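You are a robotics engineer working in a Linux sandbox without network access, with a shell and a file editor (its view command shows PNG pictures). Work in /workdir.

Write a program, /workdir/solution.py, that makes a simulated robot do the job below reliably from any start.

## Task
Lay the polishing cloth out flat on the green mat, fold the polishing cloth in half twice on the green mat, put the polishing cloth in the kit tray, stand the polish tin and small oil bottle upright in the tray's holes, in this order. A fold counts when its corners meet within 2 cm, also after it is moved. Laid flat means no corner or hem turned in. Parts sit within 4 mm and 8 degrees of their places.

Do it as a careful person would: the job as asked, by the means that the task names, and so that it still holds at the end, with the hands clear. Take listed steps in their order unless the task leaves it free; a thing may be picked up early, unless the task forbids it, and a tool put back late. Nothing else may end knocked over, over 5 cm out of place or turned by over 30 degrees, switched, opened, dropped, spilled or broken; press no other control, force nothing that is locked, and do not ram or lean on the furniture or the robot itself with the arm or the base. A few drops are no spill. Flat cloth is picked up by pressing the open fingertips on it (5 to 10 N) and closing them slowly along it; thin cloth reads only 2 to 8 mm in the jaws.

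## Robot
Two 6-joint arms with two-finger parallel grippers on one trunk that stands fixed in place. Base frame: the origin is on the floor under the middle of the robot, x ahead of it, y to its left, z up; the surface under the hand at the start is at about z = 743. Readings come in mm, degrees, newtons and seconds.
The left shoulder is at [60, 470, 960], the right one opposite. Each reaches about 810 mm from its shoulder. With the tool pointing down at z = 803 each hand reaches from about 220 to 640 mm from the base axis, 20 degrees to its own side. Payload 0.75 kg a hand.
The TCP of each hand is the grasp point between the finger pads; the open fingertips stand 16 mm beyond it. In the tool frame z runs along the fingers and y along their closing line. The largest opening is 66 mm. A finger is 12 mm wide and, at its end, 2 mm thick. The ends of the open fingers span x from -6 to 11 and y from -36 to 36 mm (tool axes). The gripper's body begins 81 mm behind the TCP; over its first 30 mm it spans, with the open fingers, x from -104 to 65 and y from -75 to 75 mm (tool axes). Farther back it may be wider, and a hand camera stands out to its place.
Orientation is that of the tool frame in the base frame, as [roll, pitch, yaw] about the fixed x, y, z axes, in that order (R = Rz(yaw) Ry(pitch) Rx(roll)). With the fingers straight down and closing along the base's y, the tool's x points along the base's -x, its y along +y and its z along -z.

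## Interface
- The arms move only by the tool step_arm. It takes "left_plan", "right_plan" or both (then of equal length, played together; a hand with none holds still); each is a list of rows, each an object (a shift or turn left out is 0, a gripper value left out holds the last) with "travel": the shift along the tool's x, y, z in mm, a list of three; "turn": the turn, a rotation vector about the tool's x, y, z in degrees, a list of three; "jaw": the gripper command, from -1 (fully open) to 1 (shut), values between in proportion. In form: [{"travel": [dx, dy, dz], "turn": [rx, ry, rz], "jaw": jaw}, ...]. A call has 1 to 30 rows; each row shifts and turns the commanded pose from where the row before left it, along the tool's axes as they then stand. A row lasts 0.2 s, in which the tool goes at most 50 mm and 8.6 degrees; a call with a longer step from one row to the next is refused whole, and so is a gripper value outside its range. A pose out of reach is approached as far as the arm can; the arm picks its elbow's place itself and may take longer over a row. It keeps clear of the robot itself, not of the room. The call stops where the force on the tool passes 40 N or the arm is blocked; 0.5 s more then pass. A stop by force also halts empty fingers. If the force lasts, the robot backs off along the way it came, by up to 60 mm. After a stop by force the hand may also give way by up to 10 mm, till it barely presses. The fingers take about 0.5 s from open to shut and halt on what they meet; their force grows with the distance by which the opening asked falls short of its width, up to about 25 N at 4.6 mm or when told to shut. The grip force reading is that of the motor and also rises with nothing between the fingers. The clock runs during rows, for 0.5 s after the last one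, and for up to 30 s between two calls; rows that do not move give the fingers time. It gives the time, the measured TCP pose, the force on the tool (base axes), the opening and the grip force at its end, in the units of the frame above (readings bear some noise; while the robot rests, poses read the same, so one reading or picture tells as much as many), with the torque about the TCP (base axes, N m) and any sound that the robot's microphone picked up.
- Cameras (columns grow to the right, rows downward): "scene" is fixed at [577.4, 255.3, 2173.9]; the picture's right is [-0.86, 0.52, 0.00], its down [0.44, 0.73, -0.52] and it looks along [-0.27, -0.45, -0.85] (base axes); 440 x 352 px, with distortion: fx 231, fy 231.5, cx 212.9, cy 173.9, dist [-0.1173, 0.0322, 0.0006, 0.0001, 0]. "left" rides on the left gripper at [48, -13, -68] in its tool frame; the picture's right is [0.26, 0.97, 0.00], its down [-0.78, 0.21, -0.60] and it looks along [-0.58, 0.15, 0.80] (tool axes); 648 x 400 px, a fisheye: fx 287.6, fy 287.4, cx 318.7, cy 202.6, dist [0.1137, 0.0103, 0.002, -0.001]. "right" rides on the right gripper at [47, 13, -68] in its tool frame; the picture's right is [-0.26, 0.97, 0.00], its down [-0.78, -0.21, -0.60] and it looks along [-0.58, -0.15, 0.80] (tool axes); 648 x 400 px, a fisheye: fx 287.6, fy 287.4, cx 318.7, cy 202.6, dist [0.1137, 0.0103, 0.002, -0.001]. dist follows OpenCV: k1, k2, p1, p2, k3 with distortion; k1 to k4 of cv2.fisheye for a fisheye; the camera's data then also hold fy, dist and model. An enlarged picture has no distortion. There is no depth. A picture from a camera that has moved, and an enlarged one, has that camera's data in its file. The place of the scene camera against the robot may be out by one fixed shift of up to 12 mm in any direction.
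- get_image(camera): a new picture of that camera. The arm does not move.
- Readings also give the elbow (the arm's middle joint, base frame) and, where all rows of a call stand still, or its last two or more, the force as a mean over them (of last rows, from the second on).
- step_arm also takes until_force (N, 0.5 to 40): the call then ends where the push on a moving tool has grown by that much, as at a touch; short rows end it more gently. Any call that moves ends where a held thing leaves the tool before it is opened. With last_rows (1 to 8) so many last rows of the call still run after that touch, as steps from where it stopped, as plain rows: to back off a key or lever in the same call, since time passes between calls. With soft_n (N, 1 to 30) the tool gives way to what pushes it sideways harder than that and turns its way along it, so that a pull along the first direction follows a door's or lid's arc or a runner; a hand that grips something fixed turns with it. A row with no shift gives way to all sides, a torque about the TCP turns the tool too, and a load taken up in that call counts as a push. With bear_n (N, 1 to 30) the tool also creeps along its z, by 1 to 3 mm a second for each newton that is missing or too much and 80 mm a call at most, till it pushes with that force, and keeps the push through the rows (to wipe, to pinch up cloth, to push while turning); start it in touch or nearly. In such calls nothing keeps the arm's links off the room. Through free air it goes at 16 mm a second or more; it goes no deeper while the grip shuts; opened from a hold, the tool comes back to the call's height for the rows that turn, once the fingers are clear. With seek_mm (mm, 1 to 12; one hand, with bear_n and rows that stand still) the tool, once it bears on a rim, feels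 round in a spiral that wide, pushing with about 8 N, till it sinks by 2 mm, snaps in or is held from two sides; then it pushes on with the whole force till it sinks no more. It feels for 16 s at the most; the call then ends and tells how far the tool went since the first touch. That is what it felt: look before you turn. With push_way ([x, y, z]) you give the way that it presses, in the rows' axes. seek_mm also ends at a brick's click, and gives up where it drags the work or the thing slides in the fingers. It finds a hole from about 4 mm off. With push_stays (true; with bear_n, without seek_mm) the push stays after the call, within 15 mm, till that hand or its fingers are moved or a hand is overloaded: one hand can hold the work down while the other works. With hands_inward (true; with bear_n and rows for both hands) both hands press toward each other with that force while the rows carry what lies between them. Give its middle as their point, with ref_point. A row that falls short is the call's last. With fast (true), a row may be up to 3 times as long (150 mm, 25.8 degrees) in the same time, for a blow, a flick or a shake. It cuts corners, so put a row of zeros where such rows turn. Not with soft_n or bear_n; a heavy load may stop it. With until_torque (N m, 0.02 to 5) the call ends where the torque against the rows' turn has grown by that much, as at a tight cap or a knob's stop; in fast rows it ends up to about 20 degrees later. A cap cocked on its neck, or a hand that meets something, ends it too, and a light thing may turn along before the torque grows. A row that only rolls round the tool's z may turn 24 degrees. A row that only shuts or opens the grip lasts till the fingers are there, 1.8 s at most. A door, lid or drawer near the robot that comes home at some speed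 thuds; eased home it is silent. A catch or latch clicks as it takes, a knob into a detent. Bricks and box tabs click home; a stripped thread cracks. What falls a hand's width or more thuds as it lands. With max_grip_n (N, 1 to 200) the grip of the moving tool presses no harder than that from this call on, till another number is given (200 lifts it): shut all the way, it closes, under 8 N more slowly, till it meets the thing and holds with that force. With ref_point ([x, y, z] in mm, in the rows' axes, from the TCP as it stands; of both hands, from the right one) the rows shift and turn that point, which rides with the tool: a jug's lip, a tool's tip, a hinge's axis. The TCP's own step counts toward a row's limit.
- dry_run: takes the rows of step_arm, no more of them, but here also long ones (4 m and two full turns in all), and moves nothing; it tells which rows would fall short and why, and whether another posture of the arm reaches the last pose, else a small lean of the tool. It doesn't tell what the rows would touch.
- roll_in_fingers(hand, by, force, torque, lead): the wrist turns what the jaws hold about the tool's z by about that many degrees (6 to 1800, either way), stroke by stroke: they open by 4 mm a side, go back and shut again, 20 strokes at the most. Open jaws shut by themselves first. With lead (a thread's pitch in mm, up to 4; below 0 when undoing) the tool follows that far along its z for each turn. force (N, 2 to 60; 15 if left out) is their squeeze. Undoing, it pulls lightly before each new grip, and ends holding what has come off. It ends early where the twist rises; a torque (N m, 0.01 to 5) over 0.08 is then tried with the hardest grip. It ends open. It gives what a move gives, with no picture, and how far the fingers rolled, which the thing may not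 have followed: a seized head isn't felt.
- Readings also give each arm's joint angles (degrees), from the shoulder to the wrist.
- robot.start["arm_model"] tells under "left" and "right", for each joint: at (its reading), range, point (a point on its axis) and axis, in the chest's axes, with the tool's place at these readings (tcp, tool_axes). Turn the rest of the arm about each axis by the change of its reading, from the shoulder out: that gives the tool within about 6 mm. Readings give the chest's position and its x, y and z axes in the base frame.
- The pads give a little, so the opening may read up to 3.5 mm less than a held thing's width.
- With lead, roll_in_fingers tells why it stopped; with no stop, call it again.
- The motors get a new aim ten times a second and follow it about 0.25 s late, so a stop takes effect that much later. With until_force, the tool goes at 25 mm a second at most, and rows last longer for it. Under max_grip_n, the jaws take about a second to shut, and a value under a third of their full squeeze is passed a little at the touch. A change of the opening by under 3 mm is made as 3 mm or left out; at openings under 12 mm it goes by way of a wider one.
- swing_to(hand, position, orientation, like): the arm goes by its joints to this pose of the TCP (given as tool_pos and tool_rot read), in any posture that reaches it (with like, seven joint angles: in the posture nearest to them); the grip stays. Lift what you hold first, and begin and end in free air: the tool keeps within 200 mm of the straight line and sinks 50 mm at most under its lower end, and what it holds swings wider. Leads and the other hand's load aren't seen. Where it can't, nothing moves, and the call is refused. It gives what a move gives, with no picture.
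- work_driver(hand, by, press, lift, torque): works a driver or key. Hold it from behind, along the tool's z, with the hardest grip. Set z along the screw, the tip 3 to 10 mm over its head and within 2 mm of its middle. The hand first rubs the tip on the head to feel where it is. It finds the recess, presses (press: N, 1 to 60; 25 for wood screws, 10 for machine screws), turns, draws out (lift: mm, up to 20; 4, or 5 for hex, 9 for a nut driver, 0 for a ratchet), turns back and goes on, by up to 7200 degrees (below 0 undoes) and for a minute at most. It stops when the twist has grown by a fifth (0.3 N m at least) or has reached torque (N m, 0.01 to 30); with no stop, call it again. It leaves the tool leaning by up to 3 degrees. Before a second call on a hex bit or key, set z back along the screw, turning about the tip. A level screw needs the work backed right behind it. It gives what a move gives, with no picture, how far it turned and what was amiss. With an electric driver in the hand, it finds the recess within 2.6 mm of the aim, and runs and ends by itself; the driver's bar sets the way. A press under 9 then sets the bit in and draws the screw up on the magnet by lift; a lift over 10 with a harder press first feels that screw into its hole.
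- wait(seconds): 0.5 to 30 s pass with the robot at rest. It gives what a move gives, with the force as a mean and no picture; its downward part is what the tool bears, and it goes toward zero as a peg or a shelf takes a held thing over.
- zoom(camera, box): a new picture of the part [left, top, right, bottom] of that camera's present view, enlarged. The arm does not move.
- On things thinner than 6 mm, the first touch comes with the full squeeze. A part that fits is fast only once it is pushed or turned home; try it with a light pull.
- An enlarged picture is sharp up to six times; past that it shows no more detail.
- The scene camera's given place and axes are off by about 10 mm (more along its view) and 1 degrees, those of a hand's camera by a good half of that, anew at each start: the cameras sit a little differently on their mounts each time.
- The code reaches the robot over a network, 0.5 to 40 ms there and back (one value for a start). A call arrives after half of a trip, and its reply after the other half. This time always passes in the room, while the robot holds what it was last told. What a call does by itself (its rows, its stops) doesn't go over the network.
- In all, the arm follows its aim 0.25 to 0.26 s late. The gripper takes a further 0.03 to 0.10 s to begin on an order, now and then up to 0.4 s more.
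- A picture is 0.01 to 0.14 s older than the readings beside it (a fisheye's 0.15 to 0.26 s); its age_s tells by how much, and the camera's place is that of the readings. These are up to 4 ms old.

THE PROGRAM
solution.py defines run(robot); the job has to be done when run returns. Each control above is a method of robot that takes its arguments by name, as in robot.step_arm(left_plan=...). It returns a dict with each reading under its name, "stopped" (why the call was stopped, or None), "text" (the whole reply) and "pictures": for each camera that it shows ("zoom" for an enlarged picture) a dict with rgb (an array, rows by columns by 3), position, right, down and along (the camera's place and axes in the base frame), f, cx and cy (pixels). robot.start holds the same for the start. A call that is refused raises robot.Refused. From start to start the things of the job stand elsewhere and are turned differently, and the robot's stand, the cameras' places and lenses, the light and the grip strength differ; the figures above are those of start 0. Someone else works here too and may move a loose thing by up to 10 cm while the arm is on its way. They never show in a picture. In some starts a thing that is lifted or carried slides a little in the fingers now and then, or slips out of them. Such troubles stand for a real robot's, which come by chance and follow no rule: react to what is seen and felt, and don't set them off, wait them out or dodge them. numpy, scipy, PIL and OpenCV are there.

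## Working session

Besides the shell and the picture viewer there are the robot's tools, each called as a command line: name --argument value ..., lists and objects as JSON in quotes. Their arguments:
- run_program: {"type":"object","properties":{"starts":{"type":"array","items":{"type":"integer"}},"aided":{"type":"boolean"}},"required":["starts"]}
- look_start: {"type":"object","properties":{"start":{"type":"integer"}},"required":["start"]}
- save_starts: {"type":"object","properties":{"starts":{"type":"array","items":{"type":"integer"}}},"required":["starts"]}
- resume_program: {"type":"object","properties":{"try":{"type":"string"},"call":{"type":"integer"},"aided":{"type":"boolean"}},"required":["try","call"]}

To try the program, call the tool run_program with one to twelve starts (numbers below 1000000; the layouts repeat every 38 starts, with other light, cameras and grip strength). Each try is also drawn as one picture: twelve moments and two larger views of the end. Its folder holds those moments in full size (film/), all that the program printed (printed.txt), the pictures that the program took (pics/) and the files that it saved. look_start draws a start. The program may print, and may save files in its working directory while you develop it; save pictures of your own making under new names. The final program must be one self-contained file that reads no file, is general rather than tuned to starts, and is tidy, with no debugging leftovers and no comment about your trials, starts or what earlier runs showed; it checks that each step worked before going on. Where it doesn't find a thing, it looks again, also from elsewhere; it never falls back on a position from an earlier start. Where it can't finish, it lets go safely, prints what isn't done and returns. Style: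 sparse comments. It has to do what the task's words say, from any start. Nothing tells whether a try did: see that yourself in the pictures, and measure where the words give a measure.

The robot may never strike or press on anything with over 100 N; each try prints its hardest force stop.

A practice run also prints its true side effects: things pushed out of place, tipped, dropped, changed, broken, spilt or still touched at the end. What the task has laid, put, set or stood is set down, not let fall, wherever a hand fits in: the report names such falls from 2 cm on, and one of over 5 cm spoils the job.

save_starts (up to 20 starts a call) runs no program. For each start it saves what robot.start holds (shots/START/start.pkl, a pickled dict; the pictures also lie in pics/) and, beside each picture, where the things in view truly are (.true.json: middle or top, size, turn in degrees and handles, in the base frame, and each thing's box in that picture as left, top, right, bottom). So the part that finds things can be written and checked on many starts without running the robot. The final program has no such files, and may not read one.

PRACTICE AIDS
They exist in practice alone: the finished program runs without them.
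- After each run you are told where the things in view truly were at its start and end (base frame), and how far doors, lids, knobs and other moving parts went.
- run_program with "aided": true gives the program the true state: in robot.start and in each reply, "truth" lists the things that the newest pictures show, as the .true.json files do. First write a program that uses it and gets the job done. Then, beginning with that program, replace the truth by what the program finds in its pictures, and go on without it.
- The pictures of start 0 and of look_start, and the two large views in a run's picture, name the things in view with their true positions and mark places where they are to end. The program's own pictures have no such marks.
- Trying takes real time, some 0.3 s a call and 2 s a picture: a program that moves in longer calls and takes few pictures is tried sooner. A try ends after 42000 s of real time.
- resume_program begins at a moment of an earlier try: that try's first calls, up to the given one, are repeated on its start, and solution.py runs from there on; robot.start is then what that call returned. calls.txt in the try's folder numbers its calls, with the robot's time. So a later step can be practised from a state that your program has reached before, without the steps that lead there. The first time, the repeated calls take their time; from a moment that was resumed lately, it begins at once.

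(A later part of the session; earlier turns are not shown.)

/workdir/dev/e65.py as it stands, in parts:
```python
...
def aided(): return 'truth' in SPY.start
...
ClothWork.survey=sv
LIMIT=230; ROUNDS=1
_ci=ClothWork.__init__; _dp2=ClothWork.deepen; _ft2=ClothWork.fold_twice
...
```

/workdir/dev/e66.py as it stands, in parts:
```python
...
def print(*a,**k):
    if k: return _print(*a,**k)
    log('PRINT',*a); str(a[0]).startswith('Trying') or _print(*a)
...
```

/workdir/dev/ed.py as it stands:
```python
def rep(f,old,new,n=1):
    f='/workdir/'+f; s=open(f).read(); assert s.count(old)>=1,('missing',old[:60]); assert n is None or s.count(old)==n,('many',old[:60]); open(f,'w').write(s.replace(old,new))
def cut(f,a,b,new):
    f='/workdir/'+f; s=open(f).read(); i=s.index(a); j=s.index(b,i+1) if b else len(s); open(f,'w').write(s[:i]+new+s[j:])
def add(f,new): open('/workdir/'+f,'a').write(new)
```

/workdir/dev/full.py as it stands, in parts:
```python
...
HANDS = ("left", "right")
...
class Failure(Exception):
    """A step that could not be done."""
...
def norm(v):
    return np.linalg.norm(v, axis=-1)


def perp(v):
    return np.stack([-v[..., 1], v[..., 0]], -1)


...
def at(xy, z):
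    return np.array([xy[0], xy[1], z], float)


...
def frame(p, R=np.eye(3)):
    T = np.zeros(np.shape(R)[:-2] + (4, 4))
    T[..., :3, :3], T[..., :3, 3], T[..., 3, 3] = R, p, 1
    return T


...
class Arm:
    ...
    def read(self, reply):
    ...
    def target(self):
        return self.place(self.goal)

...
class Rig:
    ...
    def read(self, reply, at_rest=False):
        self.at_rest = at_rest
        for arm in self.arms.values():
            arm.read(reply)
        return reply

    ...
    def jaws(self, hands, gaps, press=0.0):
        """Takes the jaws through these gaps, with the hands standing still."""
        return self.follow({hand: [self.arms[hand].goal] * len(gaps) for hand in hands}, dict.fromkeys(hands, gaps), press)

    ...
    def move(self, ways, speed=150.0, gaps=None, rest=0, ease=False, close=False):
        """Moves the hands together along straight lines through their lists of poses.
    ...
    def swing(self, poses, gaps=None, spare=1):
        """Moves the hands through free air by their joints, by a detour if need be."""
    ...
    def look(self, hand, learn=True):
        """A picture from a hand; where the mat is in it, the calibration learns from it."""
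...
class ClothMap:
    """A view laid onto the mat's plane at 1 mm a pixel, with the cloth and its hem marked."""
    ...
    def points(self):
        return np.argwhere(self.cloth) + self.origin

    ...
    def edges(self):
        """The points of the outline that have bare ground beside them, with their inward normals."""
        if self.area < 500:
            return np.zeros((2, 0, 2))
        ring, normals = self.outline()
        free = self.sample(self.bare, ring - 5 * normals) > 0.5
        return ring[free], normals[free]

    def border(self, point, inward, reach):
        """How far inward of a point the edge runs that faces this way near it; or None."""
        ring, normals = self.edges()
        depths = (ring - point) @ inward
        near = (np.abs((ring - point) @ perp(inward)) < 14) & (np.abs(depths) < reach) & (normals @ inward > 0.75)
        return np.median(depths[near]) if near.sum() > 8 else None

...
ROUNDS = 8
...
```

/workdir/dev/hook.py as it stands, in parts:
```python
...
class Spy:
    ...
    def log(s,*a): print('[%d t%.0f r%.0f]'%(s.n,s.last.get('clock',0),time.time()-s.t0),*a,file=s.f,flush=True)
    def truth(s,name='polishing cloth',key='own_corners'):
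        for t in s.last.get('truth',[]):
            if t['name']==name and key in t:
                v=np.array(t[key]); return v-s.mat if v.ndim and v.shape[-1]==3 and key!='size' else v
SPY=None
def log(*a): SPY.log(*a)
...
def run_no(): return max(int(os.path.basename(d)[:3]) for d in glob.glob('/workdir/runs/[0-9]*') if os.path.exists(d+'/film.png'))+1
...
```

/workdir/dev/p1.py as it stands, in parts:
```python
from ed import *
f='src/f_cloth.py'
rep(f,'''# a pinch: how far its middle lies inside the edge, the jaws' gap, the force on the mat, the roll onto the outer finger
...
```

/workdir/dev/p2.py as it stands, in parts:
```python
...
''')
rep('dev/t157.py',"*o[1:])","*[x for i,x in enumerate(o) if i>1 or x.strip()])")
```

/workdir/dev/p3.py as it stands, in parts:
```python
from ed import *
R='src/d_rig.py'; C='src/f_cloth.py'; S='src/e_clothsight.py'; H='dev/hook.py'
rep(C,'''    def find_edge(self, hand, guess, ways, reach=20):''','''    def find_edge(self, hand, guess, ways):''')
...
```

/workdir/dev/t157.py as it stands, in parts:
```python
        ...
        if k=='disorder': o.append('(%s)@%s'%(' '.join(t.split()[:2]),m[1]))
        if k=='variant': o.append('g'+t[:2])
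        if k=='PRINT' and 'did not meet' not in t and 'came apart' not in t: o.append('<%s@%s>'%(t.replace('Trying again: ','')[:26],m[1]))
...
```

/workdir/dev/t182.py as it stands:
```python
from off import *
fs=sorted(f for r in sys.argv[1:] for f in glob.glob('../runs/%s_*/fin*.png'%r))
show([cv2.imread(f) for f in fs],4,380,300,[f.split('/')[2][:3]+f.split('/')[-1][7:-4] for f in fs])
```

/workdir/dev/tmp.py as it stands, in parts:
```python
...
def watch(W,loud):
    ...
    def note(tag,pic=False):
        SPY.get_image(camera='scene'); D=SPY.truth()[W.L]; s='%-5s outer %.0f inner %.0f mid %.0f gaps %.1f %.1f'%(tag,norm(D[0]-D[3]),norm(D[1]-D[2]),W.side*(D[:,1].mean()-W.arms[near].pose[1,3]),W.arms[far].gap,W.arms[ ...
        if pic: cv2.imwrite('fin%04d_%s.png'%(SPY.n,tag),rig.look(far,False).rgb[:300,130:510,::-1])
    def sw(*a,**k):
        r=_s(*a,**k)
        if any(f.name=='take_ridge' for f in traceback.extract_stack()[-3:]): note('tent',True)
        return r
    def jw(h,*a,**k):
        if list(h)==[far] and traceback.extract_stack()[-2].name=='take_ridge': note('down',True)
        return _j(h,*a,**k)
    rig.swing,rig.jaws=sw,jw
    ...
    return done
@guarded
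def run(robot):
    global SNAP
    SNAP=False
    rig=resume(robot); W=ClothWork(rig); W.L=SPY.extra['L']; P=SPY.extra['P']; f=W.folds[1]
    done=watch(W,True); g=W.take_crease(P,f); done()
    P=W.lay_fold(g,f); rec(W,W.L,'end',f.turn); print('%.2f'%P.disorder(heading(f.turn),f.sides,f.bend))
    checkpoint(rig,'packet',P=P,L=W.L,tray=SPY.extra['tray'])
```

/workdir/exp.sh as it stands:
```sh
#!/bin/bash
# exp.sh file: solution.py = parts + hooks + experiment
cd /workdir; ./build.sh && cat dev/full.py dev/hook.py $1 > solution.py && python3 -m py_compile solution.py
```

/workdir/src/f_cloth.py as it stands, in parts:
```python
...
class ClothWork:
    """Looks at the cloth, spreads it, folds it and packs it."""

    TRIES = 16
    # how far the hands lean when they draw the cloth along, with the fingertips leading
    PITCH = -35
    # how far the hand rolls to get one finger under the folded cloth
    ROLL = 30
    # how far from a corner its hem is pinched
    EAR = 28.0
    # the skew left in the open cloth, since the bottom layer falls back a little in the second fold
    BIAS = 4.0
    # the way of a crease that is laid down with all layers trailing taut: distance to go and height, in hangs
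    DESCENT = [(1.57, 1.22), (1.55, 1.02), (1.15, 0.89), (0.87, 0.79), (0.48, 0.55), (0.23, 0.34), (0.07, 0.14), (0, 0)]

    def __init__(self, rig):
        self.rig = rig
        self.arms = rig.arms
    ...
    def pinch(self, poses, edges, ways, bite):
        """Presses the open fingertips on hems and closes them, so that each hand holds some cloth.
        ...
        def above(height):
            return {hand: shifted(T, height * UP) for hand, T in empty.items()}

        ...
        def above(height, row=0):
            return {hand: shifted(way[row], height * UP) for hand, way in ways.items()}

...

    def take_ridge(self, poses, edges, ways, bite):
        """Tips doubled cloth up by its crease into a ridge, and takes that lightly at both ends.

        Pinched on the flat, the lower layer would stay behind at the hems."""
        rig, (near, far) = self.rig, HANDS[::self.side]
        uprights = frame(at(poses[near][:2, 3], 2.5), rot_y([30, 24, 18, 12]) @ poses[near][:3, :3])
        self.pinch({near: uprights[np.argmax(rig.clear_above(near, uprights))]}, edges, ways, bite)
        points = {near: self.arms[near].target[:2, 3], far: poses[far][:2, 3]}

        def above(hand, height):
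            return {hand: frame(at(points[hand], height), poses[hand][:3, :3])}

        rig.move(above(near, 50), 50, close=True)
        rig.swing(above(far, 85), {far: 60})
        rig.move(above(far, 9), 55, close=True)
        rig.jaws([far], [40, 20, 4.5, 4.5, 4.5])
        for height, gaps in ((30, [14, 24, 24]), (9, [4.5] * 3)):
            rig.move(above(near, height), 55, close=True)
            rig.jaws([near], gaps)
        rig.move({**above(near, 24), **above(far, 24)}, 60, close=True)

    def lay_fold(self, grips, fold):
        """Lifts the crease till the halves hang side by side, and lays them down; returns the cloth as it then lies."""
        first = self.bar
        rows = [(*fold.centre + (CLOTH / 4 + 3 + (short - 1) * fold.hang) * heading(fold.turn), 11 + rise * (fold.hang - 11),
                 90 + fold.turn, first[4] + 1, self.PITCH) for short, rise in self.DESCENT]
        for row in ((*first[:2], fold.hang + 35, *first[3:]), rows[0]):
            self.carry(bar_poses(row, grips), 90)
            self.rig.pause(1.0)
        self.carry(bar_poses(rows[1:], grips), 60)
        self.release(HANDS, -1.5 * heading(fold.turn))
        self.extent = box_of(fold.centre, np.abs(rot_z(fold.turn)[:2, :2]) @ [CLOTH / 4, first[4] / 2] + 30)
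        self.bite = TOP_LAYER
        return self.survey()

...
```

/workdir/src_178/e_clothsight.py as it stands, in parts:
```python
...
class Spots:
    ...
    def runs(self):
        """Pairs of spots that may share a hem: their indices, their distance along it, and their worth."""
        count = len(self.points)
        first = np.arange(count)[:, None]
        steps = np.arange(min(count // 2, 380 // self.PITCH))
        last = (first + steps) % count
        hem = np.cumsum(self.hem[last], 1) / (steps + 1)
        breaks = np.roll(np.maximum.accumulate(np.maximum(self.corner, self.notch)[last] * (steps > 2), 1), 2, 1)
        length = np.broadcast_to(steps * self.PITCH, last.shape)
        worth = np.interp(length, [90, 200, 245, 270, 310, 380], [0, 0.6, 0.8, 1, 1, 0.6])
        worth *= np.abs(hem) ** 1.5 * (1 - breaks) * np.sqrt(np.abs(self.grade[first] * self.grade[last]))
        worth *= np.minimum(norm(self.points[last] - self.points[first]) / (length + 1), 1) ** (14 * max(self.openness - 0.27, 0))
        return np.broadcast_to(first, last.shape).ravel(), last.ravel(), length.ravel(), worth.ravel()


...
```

View /workdir/pics/a.png

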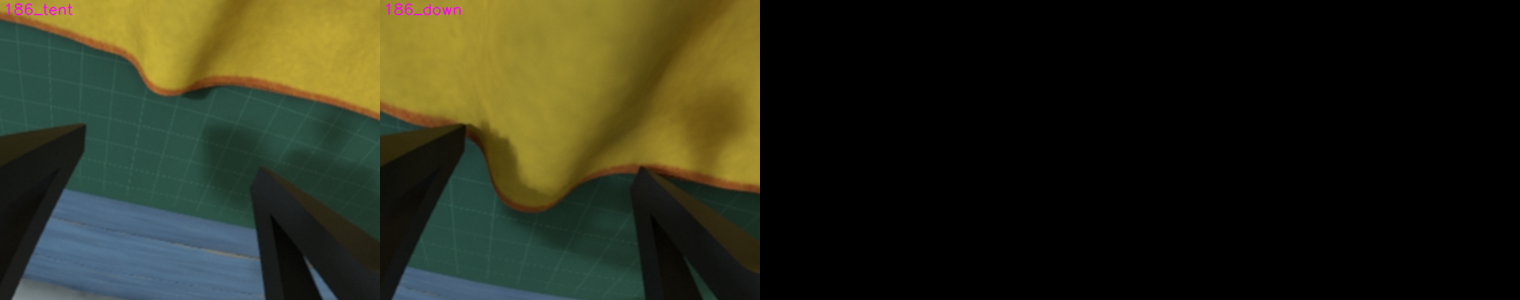

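```bash
cd /workdir/dev; python3 - <<'E'
from ed import *
f='src/f_cloth.py'
rep(f,'''        rig.move(above(near, 50), 50, close=True)
        rig.swing(above(far, 85), {far: 60})
        rig.move(above(far, 9), 55, close=True)
''','''        rig.move(above(near, RV[0]), 50, close=True)
        rig.swing(above(far, 85), {far: 60})
        sheet, inward = ClothMap(rig.look(far), edges[far]), ways[far][0]
        points[far] = points[far] + inward * np.mean([sheet.border(edges[far] + aside * perp(inward), inward, 40) or 10 for aside in (-50, 50)])
        rig.move(above(far, 60), 55, close=True)
        rig.move(above(far, RV[1]), 55, close=True)
''')
rep(f,'''((30, [14, 24, 24]), (9, [4.5] * 3))''','''((RV[1] + 21, [14, 24, 24]), (RV[1], [4.5] * 3))''')
rep(f,'''        rig.move({**above(near, 24), **above(far, 24)}, 60, close=True)
''','')
rep('dev/e69.py',"    global SNAP\n    SNAP=False","    global SNAP,RV\n    SNAP=False; RV={187:(65,14),188:(80,22),189:(55,12)}[run_no()]; print(RV)")
rep('dev/e69.py',"        return _j(h,*a,**k)","        r=_j(h,*a,**k)\n        if list(h)==[far] and traceback.extract_stack()[-2].name=='take_ridge': note('shut',loud)\n        return r")
E
cd ..; cat dev/x53.py dev/e69.py > dev/tmp.py; ./exp.sh dev/tmp.py
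```

```text
(no output)
```

resume_program --try "178_start144" --call 146 --aided true

```text
start 144: the program ran to its end; ended at 295 s after 47 calls; force stops 0; side effects: none; picture: runs/187_start144/film.png
truly, at the start (base frame, mm): polishing cloth middle [395.0, 79.0, 758.0], its own corners [[317.0, 141.0, 744.0], [415.0, 73.0, 744.0], [526.0, -31.0, 744.0], [330.0, 105.0, 745.0]], 27% lying open; green mat top [393.0, 81.0, 743.0], turned -90.0 degrees; kit tray top [314.0, -304.0, 745.0], turned -90.0 degrees; polish tin middle [248.0, 372.0, 754.0], turned 167.0 degrees; small oil bottle middle [528.0, 380.0, 777.0], turned -32.0 degrees; kit tray middle [353.0, -304.0, 755.0], turned -90.0 degrees
truly, at the end (base frame, mm): polishing cloth middle [449.0, -26.0, 754.0], its own corners [[479.0, -9.0, 745.0], [545.0, -17.0, 767.0], [561.0, -12.0, 747.0], [492.0, -13.0, 747.0]], 18% lying open; green mat top [393.0, 81.0, 743.0], turned -90.0 degrees; polish tin middle [248.0, 372.0, 754.0], turned 167.0 degrees; small oil bottle middle [528.0, 380.0, 777.0], turned -32.0 degrees; kit tray middle [353.0, -304.0, 755.0], turned -90.0 degrees
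(65, 14)
tent  outer 289 inner 285 mid 2 gaps 59.8 3.1
down  outer 289 inner 285 mid 2 gaps 59.8 3.1
shut  outer 289 inner 285 mid 2 gaps 5.2 3.1
held  outer 291 inner 285 mid 4 gaps 5.2 4.5
end   -39 -26  39  26 | -10 -10  15   5 |   2   4   4  24 M82 
EXC Failure("the cloth's corners were not seen")
```

resume_program --try "178_start144" --call 146 --aided true

```text
start 144: the program ran to its end; ended at 294 s after 48 calls; force stops 0; side effects: none; picture: runs/188_start144/film.png
truly, at the start (base frame, mm): polishing cloth middle [395.0, 79.0, 758.0], its own corners [[317.0, 141.0, 744.0], [415.0, 73.0, 744.0], [526.0, -31.0, 744.0], [330.0, 105.0, 745.0]], 27% lying open; green mat top [393.0, 81.0, 743.0], turned -90.0 degrees; kit tray top [314.0, -304.0, 745.0], turned -90.0 degrees; polish tin middle [248.0, 372.0, 754.0], turned 167.0 degrees; small oil bottle middle [528.0, 380.0, 777.0], turned -32.0 degrees; kit tray middle [353.0, -304.0, 755.0], turned -90.0 degrees
truly, at the end (base frame, mm): polishing cloth middle [455.0, -12.0, 754.0], its own corners [[525.0, -31.0, 745.0], [516.0, 10.0, 744.0], [510.0, -13.0, 744.0], [528.0, -25.0, 746.0]], 19% lying open; green mat top [393.0, 81.0, 743.0], turned -90.0 degrees; polish tin middle [248.0, 372.0, 754.0], turned 167.0 degrees; small oil bottle middle [528.0, 380.0, 777.0], turned -32.0 degrees; kit tray middle [353.0, -304.0, 755.0], turned -90.0 degrees
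(80, 22)
tent  outer 258 inner 252 mid 5 gaps 59.8 3.1
down  outer 258 inner 252 mid 5 gaps 59.8 3.1
shut  outer 258 inner 252 mid 5 gaps 5.2 3.1
held  outer 259 inner 253 mid 5 gaps 5.2 5.6
end    10  11 -10 -12 | -13  -7  -2  22 |   2   3   1   1 M42 
183.52
```

```bash
cd /workdir/dev; python3 t182.py 187 188
```

```text
(no output)
```

View /workdir/pics/a.png

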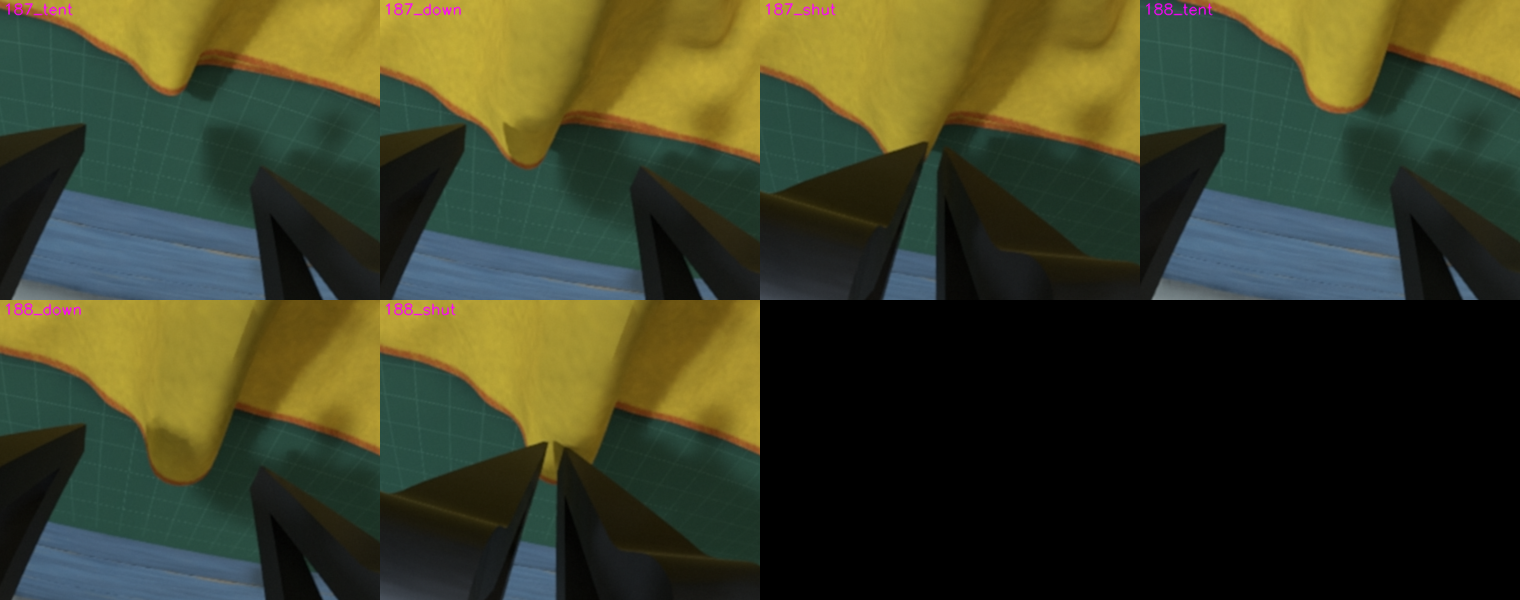

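```bash
cd /workdir; grep -A6 "RIDGE tent" runs/187_start144/log.txt | cut -c1-330; grep -n "RADII\|BALLS\|BERTHS" -A1 src/b_arm.py | head -30
```

```text
[159 t253 r85] RIDGE tent  outer 289 inner 285 mid 2 gaps 59.8 3.1
[162 t254 r102] shorts -22.3
[162 t254 r102] shorts -11.0
[164 t256 r129] STOP short  can: row 1 (row 1: the arm would meet the other arm; short by 9.0 mm and 1.0 degrees)
right_tool_po
[166 t257 r139] RIDGE down  outer 289 inner 285 mid 2 gaps 59.8 3.1
[169 t260 r151] jaws [('l', array([-0.6,  0.2, -0.9]), array([ 1., -1., -0.]), 5.2, 0.0)]
9:    BALLS = np.array([[0, 16, -24, 22], [0, -16, -24, 22], [0, 25, -68, 34], [0, -25, -68, 34],
10-                      [0, 42, -116, 42], [0, -42, -116, 42], [0, 0, -166, 48], [0, 0, -216, 48],
--
12:    RADII = np.r_[BALLS[:, 3], [55] * 4]
13-    # the robot keeps the other arm this much farther off the wrist
14:    BERTHS = np.array([0, 0, 0, 0, 0, 0, 3, 3, 0, 0, 11, 0, 0, 0])
15-    # how far each joint stays off its command: degrees, degrees per burden, degrees per N m
--
122:        hand = self.BALLS[:, :3] @ np.swapaxes(T[..., :3, :3], -1, -2) + T[..., None, :3, 3]
123-        forearm = (rot_z(self.spin * q[..., 0]) @ rot_y(q[..., 1] + q[..., 2]))[..., None, :, 2]
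```

```bash
cd /workdir/dev; python3 - <<'E'
from ed import *
f='src/f_cloth.py'
cut(f,"    def take_ridge","    def lay_fold",'''    def take_ridge(self, poses, edges, ways, bite):
        """Works a ridge across doubled cloth from its crease on, and takes that lightly at both ends.

        Pinched on the flat, the lower layer would stay behind at the hems."""
        rig, (near, far) = self.rig, HANDS[::self.side]
        self.pinch({near: poses[near]}, edges, ways, bite)
        points = {near: self.arms[near].target[:2, 3], far: poses[far][:2, 3]}

        def above(hand, height, farther=0):
            return frame(at(points[hand] + farther * ways[hand][0], height), poses[hand][:3, :3])

        rig.move({near: above(near, 40)}, 50, close=True)
        rig.jaws([near], [14, 30, 36])
        rig.move({near: [above(near, 30, RV[0]), above(near, 7, RV[0])]}, 60, close=True)
        rig.jaws([near], [4.5] * 3)
        rig.move({near: above(near, RV[1], RV[0])}, 50, close=True)
        rig.jaws([near], [14, 30, 44])
        rig.move({near: above(near, RV[1])}, 60, close=True)
        rig.move({near: above(near, RV[2])}, 60, close=True)
        rig.swing({far: above(far, 85)}, {far: 56})
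        rig.move({far: above(far, RV[2])}, 55, close=True)
        rig.jaws(HANDS, [30, 15, 4.5, 4.5, 4.5])

''')
rep('dev/e69.py',"{187:(65,14),188:(80,22),189:(55,12)}","{189:(50,32,14),190:(60,40,22),191:(45,25,10)}")
rep('dev/e69.py',"list(h)==[far]","len(h)==2",None)
rep('dev/e69.py',"        if pic: cv2.imwrite('fin%04d_%s.png'%(SPY.n,tag),rig.look(far,False).rgb[:300,130:510,::-1])","        for h in (far,near)[:pic]: cv2.imwrite('fin%04d_%s.png'%(SPY.n,tag+h[0]),rig.look(h,False).rgb[:300,130:510,::-1])")
rep('dev/e69.py',"note('tent',True)","0")
rep('dev/e69.py',"note('down',True)","note('down',2)")
rep('dev/e69.py',"note('shut',loud)","loud and note('shut',2)")
E
cd ..; cat dev/x53.py dev/e69.py > dev/tmp.py; ./exp.sh dev/tmp.py
```

```text
(no output)
```

resume_program --try "178_start144" --call 146 --aided true

```text
start 144: the program ran to its end; ended at 308 s after 50 calls; force stops 0; side effects: none; picture: runs/189_start144/film.png
truly, at the start (base frame, mm): polishing cloth middle [395.0, 79.0, 758.0], its own corners [[317.0, 141.0, 744.0], [415.0, 73.0, 744.0], [526.0, -31.0, 744.0], [330.0, 105.0, 745.0]], 27% lying open; green mat top [393.0, 81.0, 743.0], turned -90.0 degrees; kit tray top [314.0, -304.0, 745.0], turned -90.0 degrees; polish tin middle [248.0, 372.0, 754.0], turned 167.0 degrees; small oil bottle middle [528.0, 380.0, 777.0], turned -32.0 degrees; kit tray middle [353.0, -304.0, 755.0], turned -90.0 degrees
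truly, at the end (base frame, mm): polishing cloth middle [441.0, 23.0, 746.0], its own corners [[540.0, 71.0, 744.0], [539.0, 66.0, 759.0], [546.0, 61.0, 756.0], [536.0, 61.0, 745.0]], 26% lying open; green mat top [393.0, 81.0, 743.0], turned -90.0 degrees; polish tin middle [248.0, 372.0, 754.0], turned 167.0 degrees; small oil bottle middle [528.0, 380.0, 777.0], turned -32.0 degrees; kit tray middle [353.0, -304.0, 755.0], turned -90.0 degrees
(50, 32, 14)
down  outer 288 inner 283 mid 5 gaps 55.6 43.8
shut  outer 276 inner 271 mid 3 gaps 4.9 4.5
held  outer 276 inner 271 mid 3 gaps 4.9 4.5
end    -2  -3   7  -2 |   6  -5  -2   1 |   1   2  13  16 M17 
16.15
```

resume_program --try "178_start144" --call 146 --aided true

```text
start 144: the program ran to its end; ended at 310 s after 52 calls; force stops 0; side effects: none; picture: runs/190_start144/film.png
truly, at the start (base frame, mm): polishing cloth middle [395.0, 79.0, 758.0], its own corners [[317.0, 141.0, 744.0], [415.0, 73.0, 744.0], [526.0, -31.0, 744.0], [330.0, 105.0, 745.0]], 27% lying open; green mat top [393.0, 81.0, 743.0], turned -90.0 degrees; kit tray top [314.0, -304.0, 745.0], turned -90.0 degrees; polish tin middle [248.0, 372.0, 754.0], turned 167.0 degrees; small oil bottle middle [528.0, 380.0, 777.0], turned -32.0 degrees; kit tray middle [353.0, -304.0, 755.0], turned -90.0 degrees
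truly, at the end (base frame, mm): polishing cloth middle [444.0, 19.0, 747.0], its own corners [[543.0, 65.0, 744.0], [541.0, 68.0, 756.0], [551.0, 58.0, 751.0], [545.0, 55.0, 744.0]], 27% lying open; green mat top [393.0, 81.0, 743.0], turned -90.0 degrees; polish tin middle [248.0, 372.0, 754.0], turned 167.0 degrees; small oil bottle middle [528.0, 380.0, 777.0], turned -32.0 degrees; kit tray middle [353.0, -304.0, 755.0], turned -90.0 degrees
(60, 40, 22)
down  outer 277 inner 273 mid 4 gaps 55.6 43.8
shut  outer 275 inner 271 mid 2 gaps 4.9 4.5
held  outer 275 inner 271 mid 2 gaps 4.9 4.5
end    -3   2   7  -6 |   3  -6  -1   5 |   1   1   8  13 M18 
16.16
```

```bash
cd /workdir/dev; python3 t182.py 189 190
```

```text
(no output)
```

View /workdir/pics/a.png

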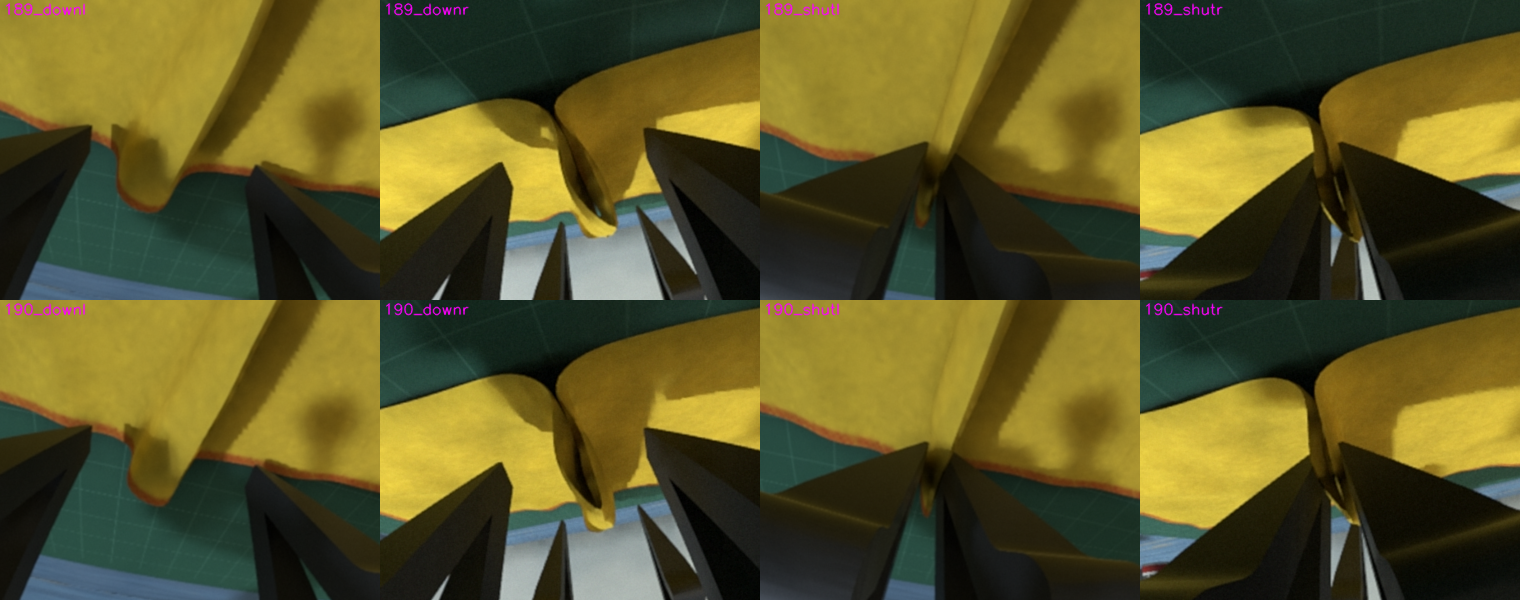

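```bash
cd /workdir/dev; python3 - <<'E'
from ed import *
f='src/f_cloth.py'
cut(f,"        def above(hand, height, farther=0):","    def lay_fold",'''        def above(hand, farther, height):
            return frame(at(points[hand] + farther * ways[near][0], height), poses[hand][:3, :3])

        for way, gaps in (([(0, 40)], [14, 30, 36]), ([(50, 30), (50, 7)], [self.HOLD] * 3), ([(50, 32)], [14, 30, 44])):
            rig.move({near: [above(near, *place) for place in way]}, 55, close=True)
            rig.jaws([near], gaps)
        rig.move({near: [above(near, -6, 32), above(near, -6, 14)]}, 60, close=True)
        rig.swing({far: above(far, -6, 85)}, {far: 56})
        if rig.move({far: above(far, -6, 14)}, 55, close=True):
            raise Failure("an arm was stopped above the cloth")
        rig.jaws(HANDS, [30, 15, *[self.HOLD] * 3])

''')
rep(f,'''    # how far from a corner its hem is pinched
''','''    # the gap that holds four layers without squeezing the inner ones out
    HOLD = 4.5
    # how far from a corner its hem is pinched
''')
rep('src/e_clothsight.py',"[90, 200, 245, 270, 310, 380], [0, 0.6, 0.8, 1, 1, 0.6]","[90, 200, 245, 270, 310, 350], [0, 0.6, 0.8, 1, 1, 0.25]")
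rep('src/e_clothsight.py',"380 // self.PITCH","350 // self.PITCH")
s=open('e65.py').read()
a=s.index('LIMIT=230'); b=s.index('@guarded')
s=s[:a]+'''LIMIT=300; ROUNDS=1
_tr2=ClothWork.take_ridge
def tr2(W,*a):
    def note(tag):
        near,far=HANDS[::W.side]; SPY.get_image(camera='scene'); D=SPY.truth()[W.L]; log('RIDGE','%.0f/%.0f m%.0f g%.1f,%.1f'%(norm(D[0]-D[3]),norm(D[1]-D[2]),W.side*(D[:,1].mean()-a[0][far][1,3]),W.arms[far].gap,W.arms[near].gap))
    aided() and note(0); _tr2(W,*a)
    if aided():
        note(1)
        for h in HANDS[::-W.side]: cv2.imwrite('fin%04d_%s.png'%(SPY.n,h[0]),W.rig.look(h,False).rgb[:300,130:510,::-1])
ClothWork.take_ridge=tr2
'''+s[b:]
open('e70.py','w').write(s)
rep('dev/t157.py',"        if k=='variant'","        if k=='RIDGE': o.append('{%s}'%(t if float(t.split(',')[-1])<20 else t.split(' g')[0]))\n        if k=='variant'")
E
cd ..; cat dev/x53.py dev/e70.py > dev/tmp.py; ./exp.sh dev/tmp.py
```

```text
(no output)
```

run_program --starts '[150,151,152,153,154,155,156,157,158,159]' --aided true

```text
start 150: the program ran to its end; ended at 317 s after 206 calls; force stops 0; side effects: none; picture: runs/191_start150/film.png
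truly, at the start (base frame, mm): polishing cloth middle [432.0, -11.0, 757.0], its own corners [[372.0, 84.0, 744.0], [427.0, -8.0, 744.0], [559.0, -87.0, 744.0], [331.0, -57.0, 744.0]], 29% lying open; green mat top [443.0, 81.0, 743.0], turned -90.0 degrees; kit tray top [364.0, -304.0, 745.0], turned -90.0 degrees; polish tin middle [431.0, 389.0, 754.0], turned -118.0 degrees; small oil bottle middle [548.0, 349.0, 777.0], turned 47.0 degrees; kit tray middle [403.0, -304.0, 755.0], turned -90.0 degrees
truly, at the end (base frame, mm): polishing cloth middle [434.0, 45.0, 746.0], its own corners [[503.0, 213.0, 744.0], [511.0, 204.0, 745.0], [512.0, -122.0, 750.0], [510.0, -115.0, 748.0]], 50% lying open; green mat top [443.0, 81.0, 743.0], turned -90.0 degrees; kit tray top [364.0, -304.0, 745.0], turned -90.0 degrees; polish tin middle [431.0, 389.0, 754.0], turned -118.0 degrees; small oil bottle middle [548.0, 349.0, 777.0], turned 47.0 degrees; kit tray middle [403.0, -304.0, 755.0], turned -90.0 degrees; teal dowel middle [352.0, -649.0, 783.0], turned -90.0 degrees; teal dowel middle [390.0, -649.0, 783.0], turned -90.0 degrees; teal dowel middle [428.0, -649.0, 783.0], turned -90.0 degrees; teal dowel middle [466.0, -649.0, 783.0], turned -90.0 degrees; dowel holder middle [428.0, -649.0, 751.0], turned -90.0 degrees; teal dowel middle [504.0, -649.0, 783.0], turned -90.0 degrees
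Stopped: the polishing cloth would not stay neatly folded. Not done: fold the polishing cloth and put it in the tray; stand the polish tin in its hole; stand the small oil bottle in its hole.

start 151: the program ran to its end; ended at 614 s after 402 calls; force stops 0; side effects: none; picture: runs/191_start151/film.png
truly, at the start (base frame, mm): polishing cloth middle [438.0, -98.0, 761.0], its own corners [[413.0, -5.0, 744.0], [465.0, -107.0, 744.0], [529.0, -173.0, 744.0], [341.0, -104.0, 744.0]], 25% lying open; green mat top [443.0, -19.0, 743.0], turned -90.0 degrees; kit tray top [364.0, -404.0, 745.0], turned -90.0 degrees; polish tin middle [418.0, 273.0, 754.0], turned -32.0 degrees; small oil bottle middle [529.0, 269.0, 777.0], turned 78.0 degrees; kit tray middle [403.0, -404.0, 755.0], turned -90.0 degrees
truly, at the end (base frame, mm): polishing cloth middle [363.0, -397.0, 749.0], its own corners [[450.0, -325.0, 747.0], [448.0, -328.0, 753.0], [452.0, -334.0, 746.0], [447.0, -327.0, 746.0]], 26% lying open; green mat top [443.0, -19.0, 743.0], turned -90.0 degrees; kit tray top [364.0, -404.0, 745.0], turned -90.0 degrees; polish tin middle [514.0, -333.0, 770.0], turned -99.0 degrees; small oil bottle middle [514.0, -487.0, 793.0], turned -11.0 degrees; kit tray middle [403.0, -404.0, 755.0], turned -90.0 degrees; four-slot shelf middle [433.0, 680.0, 746.0], turned -90.0 degrees; sample fob middle [604.0, 619.0, 760.0], turned -90.0 degrees; three-slot shelf middle [523.0, 680.0, 746.0], turned -90.0 degrees; teal dowel middle [352.0, -749.0, 783.0], turned -90.0 degrees; teal dowel middle [390.0, -749.0, 783.0], turned -90.0 degrees; teal dowel middle [428.0, -749.0, 783.0], turned -90.0 degrees; teal dowel middle [466.0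, -749.0, 783.0], turned -90.0 degrees

start 152: the program ran to its end; ended at 366 s after 241 calls; force stops 0; side effects: none; picture: runs/191_start152/film.png
truly, at the start (base frame, mm): polishing cloth middle [527.0, -31.0, 758.0], its own corners [[487.0, 74.0, 751.0], [524.0, -35.0, 744.0], [611.0, -105.0, 747.0], [472.0, 26.0, 749.0]], 24% lying open; green mat top [493.0, -19.0, 743.0], turned -90.0 degrees; kit tray top [414.0, -404.0, 745.0], turned -90.0 degrees; polish tin middle [313.0, 280.0, 754.0], turned -92.0 degrees; small oil bottle middle [448.0, 271.0, 777.0], turned 172.0 degrees; kit tray middle [453.0, -404.0, 755.0], turned -90.0 degrees
truly, at the end (base frame, mm): polishing cloth middle [443.0, -24.0, 747.0], its own corners [[542.0, -80.0, 744.0], [549.0, -53.0, 748.0], [545.0, -59.0, 744.0], [537.0, -84.0, 752.0]], 27% lying open; green mat top [493.0, -19.0, 743.0], turned -90.0 degrees; kit tray top [414.0, -404.0, 745.0], turned -90.0 degrees; polish tin middle [313.0, 280.0, 754.0], turned -92.0 degrees; small oil bottle middle [448.0, 271.0, 777.0], turned 172.0 degrees; kit tray middle [453.0, -404.0, 755.0], turned -90.0 degrees; teal dowel middle [402.0, -749.0, 783.0], turned -90.0 degrees; teal dowel middle [440.0, -749.0, 783.0], turned -90.0 degrees
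Stopped: the polishing cloth would not stay neatly folded. Not done: fold the polishing cloth and put it in the tray; stand the polish tin in its hole; stand the small oil bottle in its hole.

start 153: the program ran to its end; ended at 470 s after 290 calls; force stops 0; side effects: none; picture: runs/191_start153/film.png
truly, at the start (base frame, mm): polishing cloth middle [370.0, 15.0, 760.0], its own corners [[332.0, 121.0, 744.0], [368.0, 17.0, 744.0], [432.0, -127.0, 744.0], [307.0, 67.0, 744.0]], 27% lying open; green mat top [393.0, 81.0, 743.0], turned -90.0 degrees; kit tray top [314.0, -304.0, 745.0], turned -90.0 degrees; polish tin middle [350.0, 391.0, 754.0], turned -119.0 degrees; small oil bottle middle [595.0, 387.0, 777.0], turned -56.0 degrees; four-slot shelf middle [383.0, 780.0, 746.0], turned -90.0 degrees; three-slot shelf middle [473.0, 780.0, 746.0], turned -90.0 degrees; sample fob middle [554.0, 767.0, 760.0], turned -90.0 degrees; sample fob middle [554.0, 720.0, 760.0], turned -90.0 degrees; sample holder middle [578.0, 790.0, 748.0], turned -90.0 degrees; yellow sample disc middle [602.0, 731.0, 773.0], turned -90.0 degrees; red sample disc middle [602.0, 789.0, 773.0], turned -90.0 degrees; kit tray middle [353.0, -304.0, 755.0], turned -90.0 degrees
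truly, at the end (base frame, mm): polishing cloth middle [453.0, -36.0, 751.0], its own corners [[462.0, -49.0, 744.0], [543.0, -89.0, 744.0], [557.0, -42.0, 744.0], [467.0, -46.0, 749.0]], 26% lying open; green mat top [393.0, 81.0, 743.0], turned -90.0 degrees; kit tray top [314.0, -304.0, 745.0], turned -90.0 degrees; polish tin middle [350.0, 391.0, 754.0], turned -119.0 degrees; small oil bottle middle [595.0, 387.0, 777.0], turned -56.0 degrees; kit tray middle [353.0, -304.0, 755.0], turned -90.0 degrees; teal dowel middle [340.0, -649.0, 783.0], turned -90.0 degrees; teal dowel middle [378.0, -649.0, 783.0], turned -90.0 degrees; teal dowel middle [302.0, -649.0, 783.0], turned -90.0 degrees; teal dowel middle [416.0, -649.0, 783.0], turned -90.0 degrees; teal dowel middle [454.0, -649.0, 783.0], turned -90.0 degrees; dowel holder middle [378.0, -649.0, 751.0], turned -90.0 degrees
Stopped: the polishing cloth would not stay neatly folded. Not done: fold the polishing cloth and put it in the tray; stand the polish tin in its hole; stand the small oil bottle in its hole.

start 154: the program ran to its end; ended at 548 s after 350 calls; force stops 0; side effects: none; picture: runs/191_start154/film.png
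truly, at the start (base frame, mm): polishing cloth middle [461.0, 38.0, 761.0], its own corners [[397.0, 115.0, 745.0], [430.0, 16.0, 744.0], [559.0, -60.0, 744.0], [391.0, 71.0, 749.0]], 19% lying open; green mat top [443.0, 31.0, 743.0], turned -90.0 degrees; kit tray top [364.0, -354.0, 745.0], turned -90.0 degrees; polish tin middle [328.0, 341.0, 754.0], turned 94.0 degrees; small oil bottle middle [399.0, 339.0, 777.0], turned 99.0 degrees; kit tray middle [403.0, -354.0, 755.0], turned -90.0 degrees
truly, at the end (base frame, mm): polishing cloth middle [448.0, 20.0, 747.0], its own corners [[547.0, 64.0, 755.0], [555.0, 51.0, 754.0], [556.0, 57.0, 745.0], [543.0, 66.0, 744.0]], 27% lying open; green mat top [443.0, 31.0, 743.0], turned -90.0 degrees; kit tray top [364.0, -354.0, 745.0], turned -90.0 degrees; polish tin middle [328.0, 341.0, 754.0], turned 94.0 degrees; small oil bottle middle [399.0, 339.0, 777.0], turned 99.0 degrees; kit tray middle [403.0, -354.0, 755.0], turned -90.0 degrees; teal dowel middle [352.0, -699.0, 783.0], turned -90.0 degrees; teal dowel middle [390.0, -699.0, 783.0], turned -90.0 degrees; teal dowel middle [428.0, -699.0, 783.0], turned -90.0 degrees; teal dowel middle [466.0, -699.0, 783.0], turned -90.0 degrees; dowel holder middle [428.0, -699.0, 751.0], turned -90.0 degrees; teal dowel middle [504.0, -699.0, 783.0], turned -90.0 degrees
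Stopped: the polishing cloth would not stay neatly folded. Not done: fold the polishing cloth and put it in the tray; stand the polish tin in its hole; stand the small oil bottle in its hole.

start 155: the program ran to its end; ended at 342 s after 223 calls; force stops 0; side effects: none; picture: runs/191_start155/film.png
truly, at the start (base frame, mm): polishing cloth middle [380.0, 110.0, 761.0], its own corners [[317.0, 189.0, 744.0], [388.0, 115.0, 744.0], [488.0, 10.0, 744.0], [319.0, 130.0, 748.0]], 21% lying open; green mat top [443.0, 131.0, 743.0], turned -90.0 degrees; kit tray top [364.0, -254.0, 745.0], turned -90.0 degrees; polish tin middle [497.0, 422.0, 754.0], turned 90.0 degrees; small oil bottle middle [262.0, 423.0, 777.0], turned -114.0 degrees; kit tray middle [403.0, -254.0, 755.0], turned -90.0 degrees
truly, at the end (base frame, mm): polishing cloth middle [449.0, 24.0, 747.0], its own corners [[545.0, 70.0, 744.0], [540.0, 80.0, 748.0], [553.0, 58.0, 758.0], [556.0, 53.0, 744.0]], 27% lying open; green mat top [443.0, 131.0, 743.0], turned -90.0 degrees; kit tray top [364.0, -254.0, 745.0], turned -90.0 degrees; polish tin middle [497.0, 422.0, 754.0], turned 90.0 degrees; small oil bottle middle [262.0, 423.0, 777.0], turned -114.0 degrees; kit tray middle [403.0, -254.0, 755.0], turned -90.0 degrees; teal dowel middle [352.0, -599.0, 783.0], turned -90.0 degrees; teal dowel middle [390.0, -599.0, 783.0], turned -90.0 degrees; teal dowel middle [428.0, -599.0, 783.0], turned -90.0 degrees; teal dowel middle [466.0, -599.0, 783.0], turned -90.0 degrees; dowel holder middle [428.0, -599.0, 751.0], turned -90.0 degrees; teal dowel middle [504.0, -599.0, 783.0], turned -90.0 degrees
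Stopped: the polishing cloth would not stay neatly folded. Not done: fold the polishing cloth and put it in the tray; stand the polish tin in its hole; stand the small oil bottle in its hole.

start 156: the program ran to its end; ended at 366 s after 241 calls; force stops 0; side effects: none; picture: runs/191_start156/film.png
truly, at the start (base frame, mm): polishing cloth middle [576.0, -12.0, 758.0], its own corners [[541.0, 92.0, 748.0], [565.0, -12.0, 744.0], [678.0, -125.0, 745.0], [504.0, 33.0, 744.0]], 26% lying open; green mat top [493.0, -19.0, 743.0], turned -90.0 degrees; kit tray top [414.0, -404.0, 745.0], turned -90.0 degrees; polish tin middle [419.0, 273.0, 754.0], turned 114.0 degrees; small oil bottle middle [293.0, 301.0, 777.0], turned 128.0 degrees; kit tray middle [453.0, -404.0, 755.0], turned -90.0 degrees
truly, at the end (base frame, mm): polishing cloth middle [437.0, -20.0, 747.0], its own corners [[538.0, -68.0, 751.0], [533.0, -73.0, 752.0], [544.0, -48.0, 744.0], [528.0, -48.0, 745.0]], 28% lying open; green mat top [493.0, -19.0, 743.0], turned -90.0 degrees; kit tray top [414.0, -404.0, 745.0], turned -90.0 degrees; polish tin middle [419.0, 273.0, 754.0], turned 114.0 degrees; small oil bottle middle [293.0, 301.0, 777.0], turned 128.0 degrees; kit tray middle [453.0, -404.0, 755.0], turned -90.0 degrees; four-slot shelf middle [483.0, 680.0, 746.0], turned -90.0 degrees; teal dowel middle [402.0, -749.0, 783.0], turned -90.0 degrees; teal dowel middle [440.0, -749.0, 783.0], turned -90.0 degrees; teal dowel middle [478.0, -749.0, 783.0], turned -90.0 degrees
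Stopped: the polishing cloth would not stay neatly folded. Not done: fold the polishing cloth and put it in the tray; stand the polish tin in its hole; stand the small oil bottle in its hole.

start 157: the program ran to its end; ended at 330 s after 219 calls; force stops 0; side effects: none; picture: runs/191_start157/film.png
truly, at the start (base frame, mm): polishing cloth middle [582.0, -43.0, 759.0], its own corners [[525.0, 72.0, 744.0], [584.0, -44.0, 744.0], [669.0, -143.0, 744.0], [479.0, -66.0, 744.0]], 30% lying open; green mat top [493.0, -19.0, 743.0], turned -90.0 degrees; kit tray top [414.0, -404.0, 745.0], turned -90.0 degrees; polish tin middle [427.0, 292.0, 754.0], turned 145.0 degrees; small oil bottle middle [528.0, 276.0, 777.0], turned 164.0 degrees; kit tray middle [453.0, -404.0, 755.0], turned -90.0 degrees
truly, at the end (base frame, mm): polishing cloth middle [442.0, -21.0, 748.0], its own corners [[556.0, -30.0, 744.0], [540.0, -59.0, 744.0], [497.0, -72.0, 744.0], [546.0, -53.0, 749.0]], 27% lying open; green mat top [493.0, -19.0, 743.0], turned -90.0 degrees; kit tray top [414.0, -404.0, 745.0], turned -90.0 degrees; polish tin middle [427.0, 292.0, 754.0], turned 145.0 degrees; small oil bottle middle [528.0, 276.0, 777.0], turned 164.0 degrees; kit tray middle [453.0, -404.0, 755.0], turned -90.0 degrees; four-slot shelf middle [483.0, 680.0, 746.0], turned -90.0 degrees; teal dowel middle [402.0, -749.0, 783.0], turned -90.0 degrees; teal dowel middle [440.0, -749.0, 783.0], turned -90.0 degrees
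Stopped: the polishing cloth would not stay neatly folded. Not done: fold the polishing cloth and put it in the tray; stand the polish tin in its hole; stand the small oil bottle in its hole.

start 158: the program ran to its end; ended at 670 s after 426 calls; force stops 0; side effects: none; picture: runs/191_start158/film.png
truly, at the start (base frame, mm): polishing cloth middle [494.0, 169.0, 757.0], its own corners [[416.0, 234.0, 744.0], [474.0, 151.0, 744.0], [638.0, 131.0, 747.0], [410.0, 172.0, 744.0]], 25% lying open; green mat top [443.0, 131.0, 743.0], turned -90.0 degrees; kit tray top [364.0, -254.0, 745.0], turned -90.0 degrees; polish tin middle [304.0, 443.0, 754.0], turned -39.0 degrees; small oil bottle middle [390.0, 459.0, 777.0], turned -9.0 degrees; kit tray middle [403.0, -254.0, 755.0], turned -90.0 degrees
truly, at the end (base frame, mm): polishing cloth middle [373.0, -243.0, 749.0], its own corners [[293.0, -174.0, 746.0], [300.0, -161.0, 754.0], [298.0, -160.0, 757.0], [302.0, -169.0, 764.0]], 26% lying open; green mat top [443.0, 131.0, 743.0], turned -90.0 degrees; kit tray top [365.0, -255.0, 745.0], turned -90.0 degrees; polish tin middle [515.0, -183.0, 770.0], turned -84.0 degrees; small oil bottle middle [516.0, -337.0, 793.0], turned -91.0 degrees; kit tray middle [404.0, -255.0, 755.0], turned -90.0 degrees; teal dowel middle [352.0, -599.0, 783.0], turned -90.0 degrees; teal dowel middle [390.0, -599.0, 783.0], turned -90.0 degrees; teal dowel middle [428.0, -599.0, 783.0], turned -90.0 degrees; teal dowel middle [466.0, -599.0, 783.0], turned -90.0 degrees; dowel holder middle [428.0, -599.0, 751.0], turned -90.0 degrees; teal dowel middle [504.0, -599.0, 783.0], turned -90.0 degrees

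start 159: the program ran to its end; ended at 315 s after 197 calls; force stops 0; side effects: none; picture: runs/191_start159/film.png
truly, at the start (base frame, mm): polishing cloth middle [419.0, -140.0, 759.0], its own corners [[383.0, -40.0, 744.0], [418.0, -135.0, 744.0], [521.0, -235.0, 744.0], [349.0, -121.0, 744.0]], 27% lying open; green mat top [393.0, -69.0, 743.0], turned -90.0 degrees; kit tray top [314.0, -454.0, 745.0], turned -90.0 degrees; polish tin middle [251.0, 242.0, 754.0], turned 137.0 degrees; small oil bottle middle [504.0, 246.0, 777.0], turned 69.0 degrees; kit tray middle [353.0, -454.0, 755.0], turned -90.0 degrees; teak offcut middle [768.0, -429.0, 751.0], turned -102.0 degrees
truly, at the end (base frame, mm): polishing cloth middle [453.0, 45.0, 751.0], its own corners [[547.0, 83.0, 748.0], [463.0, 7.0, 744.0], [459.0, 12.0, 744.0], [539.0, 97.0, 745.0]], 24% lying open; green mat top [393.0, -69.0, 743.0], turned -90.0 degrees; kit tray top [314.0, -454.0, 745.0], turned -90.0 degrees; polish tin middle [251.0, 242.0, 754.0], turned 137.0 degrees; small oil bottle middle [504.0, 246.0, 777.0], turned 69.0 degrees; kit tray middle [353.0, -454.0, 755.0], turned -90.0 degrees; four-slot shelf middle [383.0, 630.0, 746.0], turned -90.0 degrees; sample fob middle [554.0, 570.0, 760.0], turned -90.0 degrees; three-slot shelf middle [473.0, 630.0, 746.0], turned -90.0 degrees; yellow sample disc middle [602.0, 581.0, 773.0], turned -90.0 degrees; sample holder middle [578.0, 640.0, 748.0], turned -90.0 degrees
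Stopped: the polishing cloth would not stay neatly folded. Not done: fold the polishing cloth and put it in the tray; stand the polish tin in its hole; stand the small oil bottle in its hole.
```

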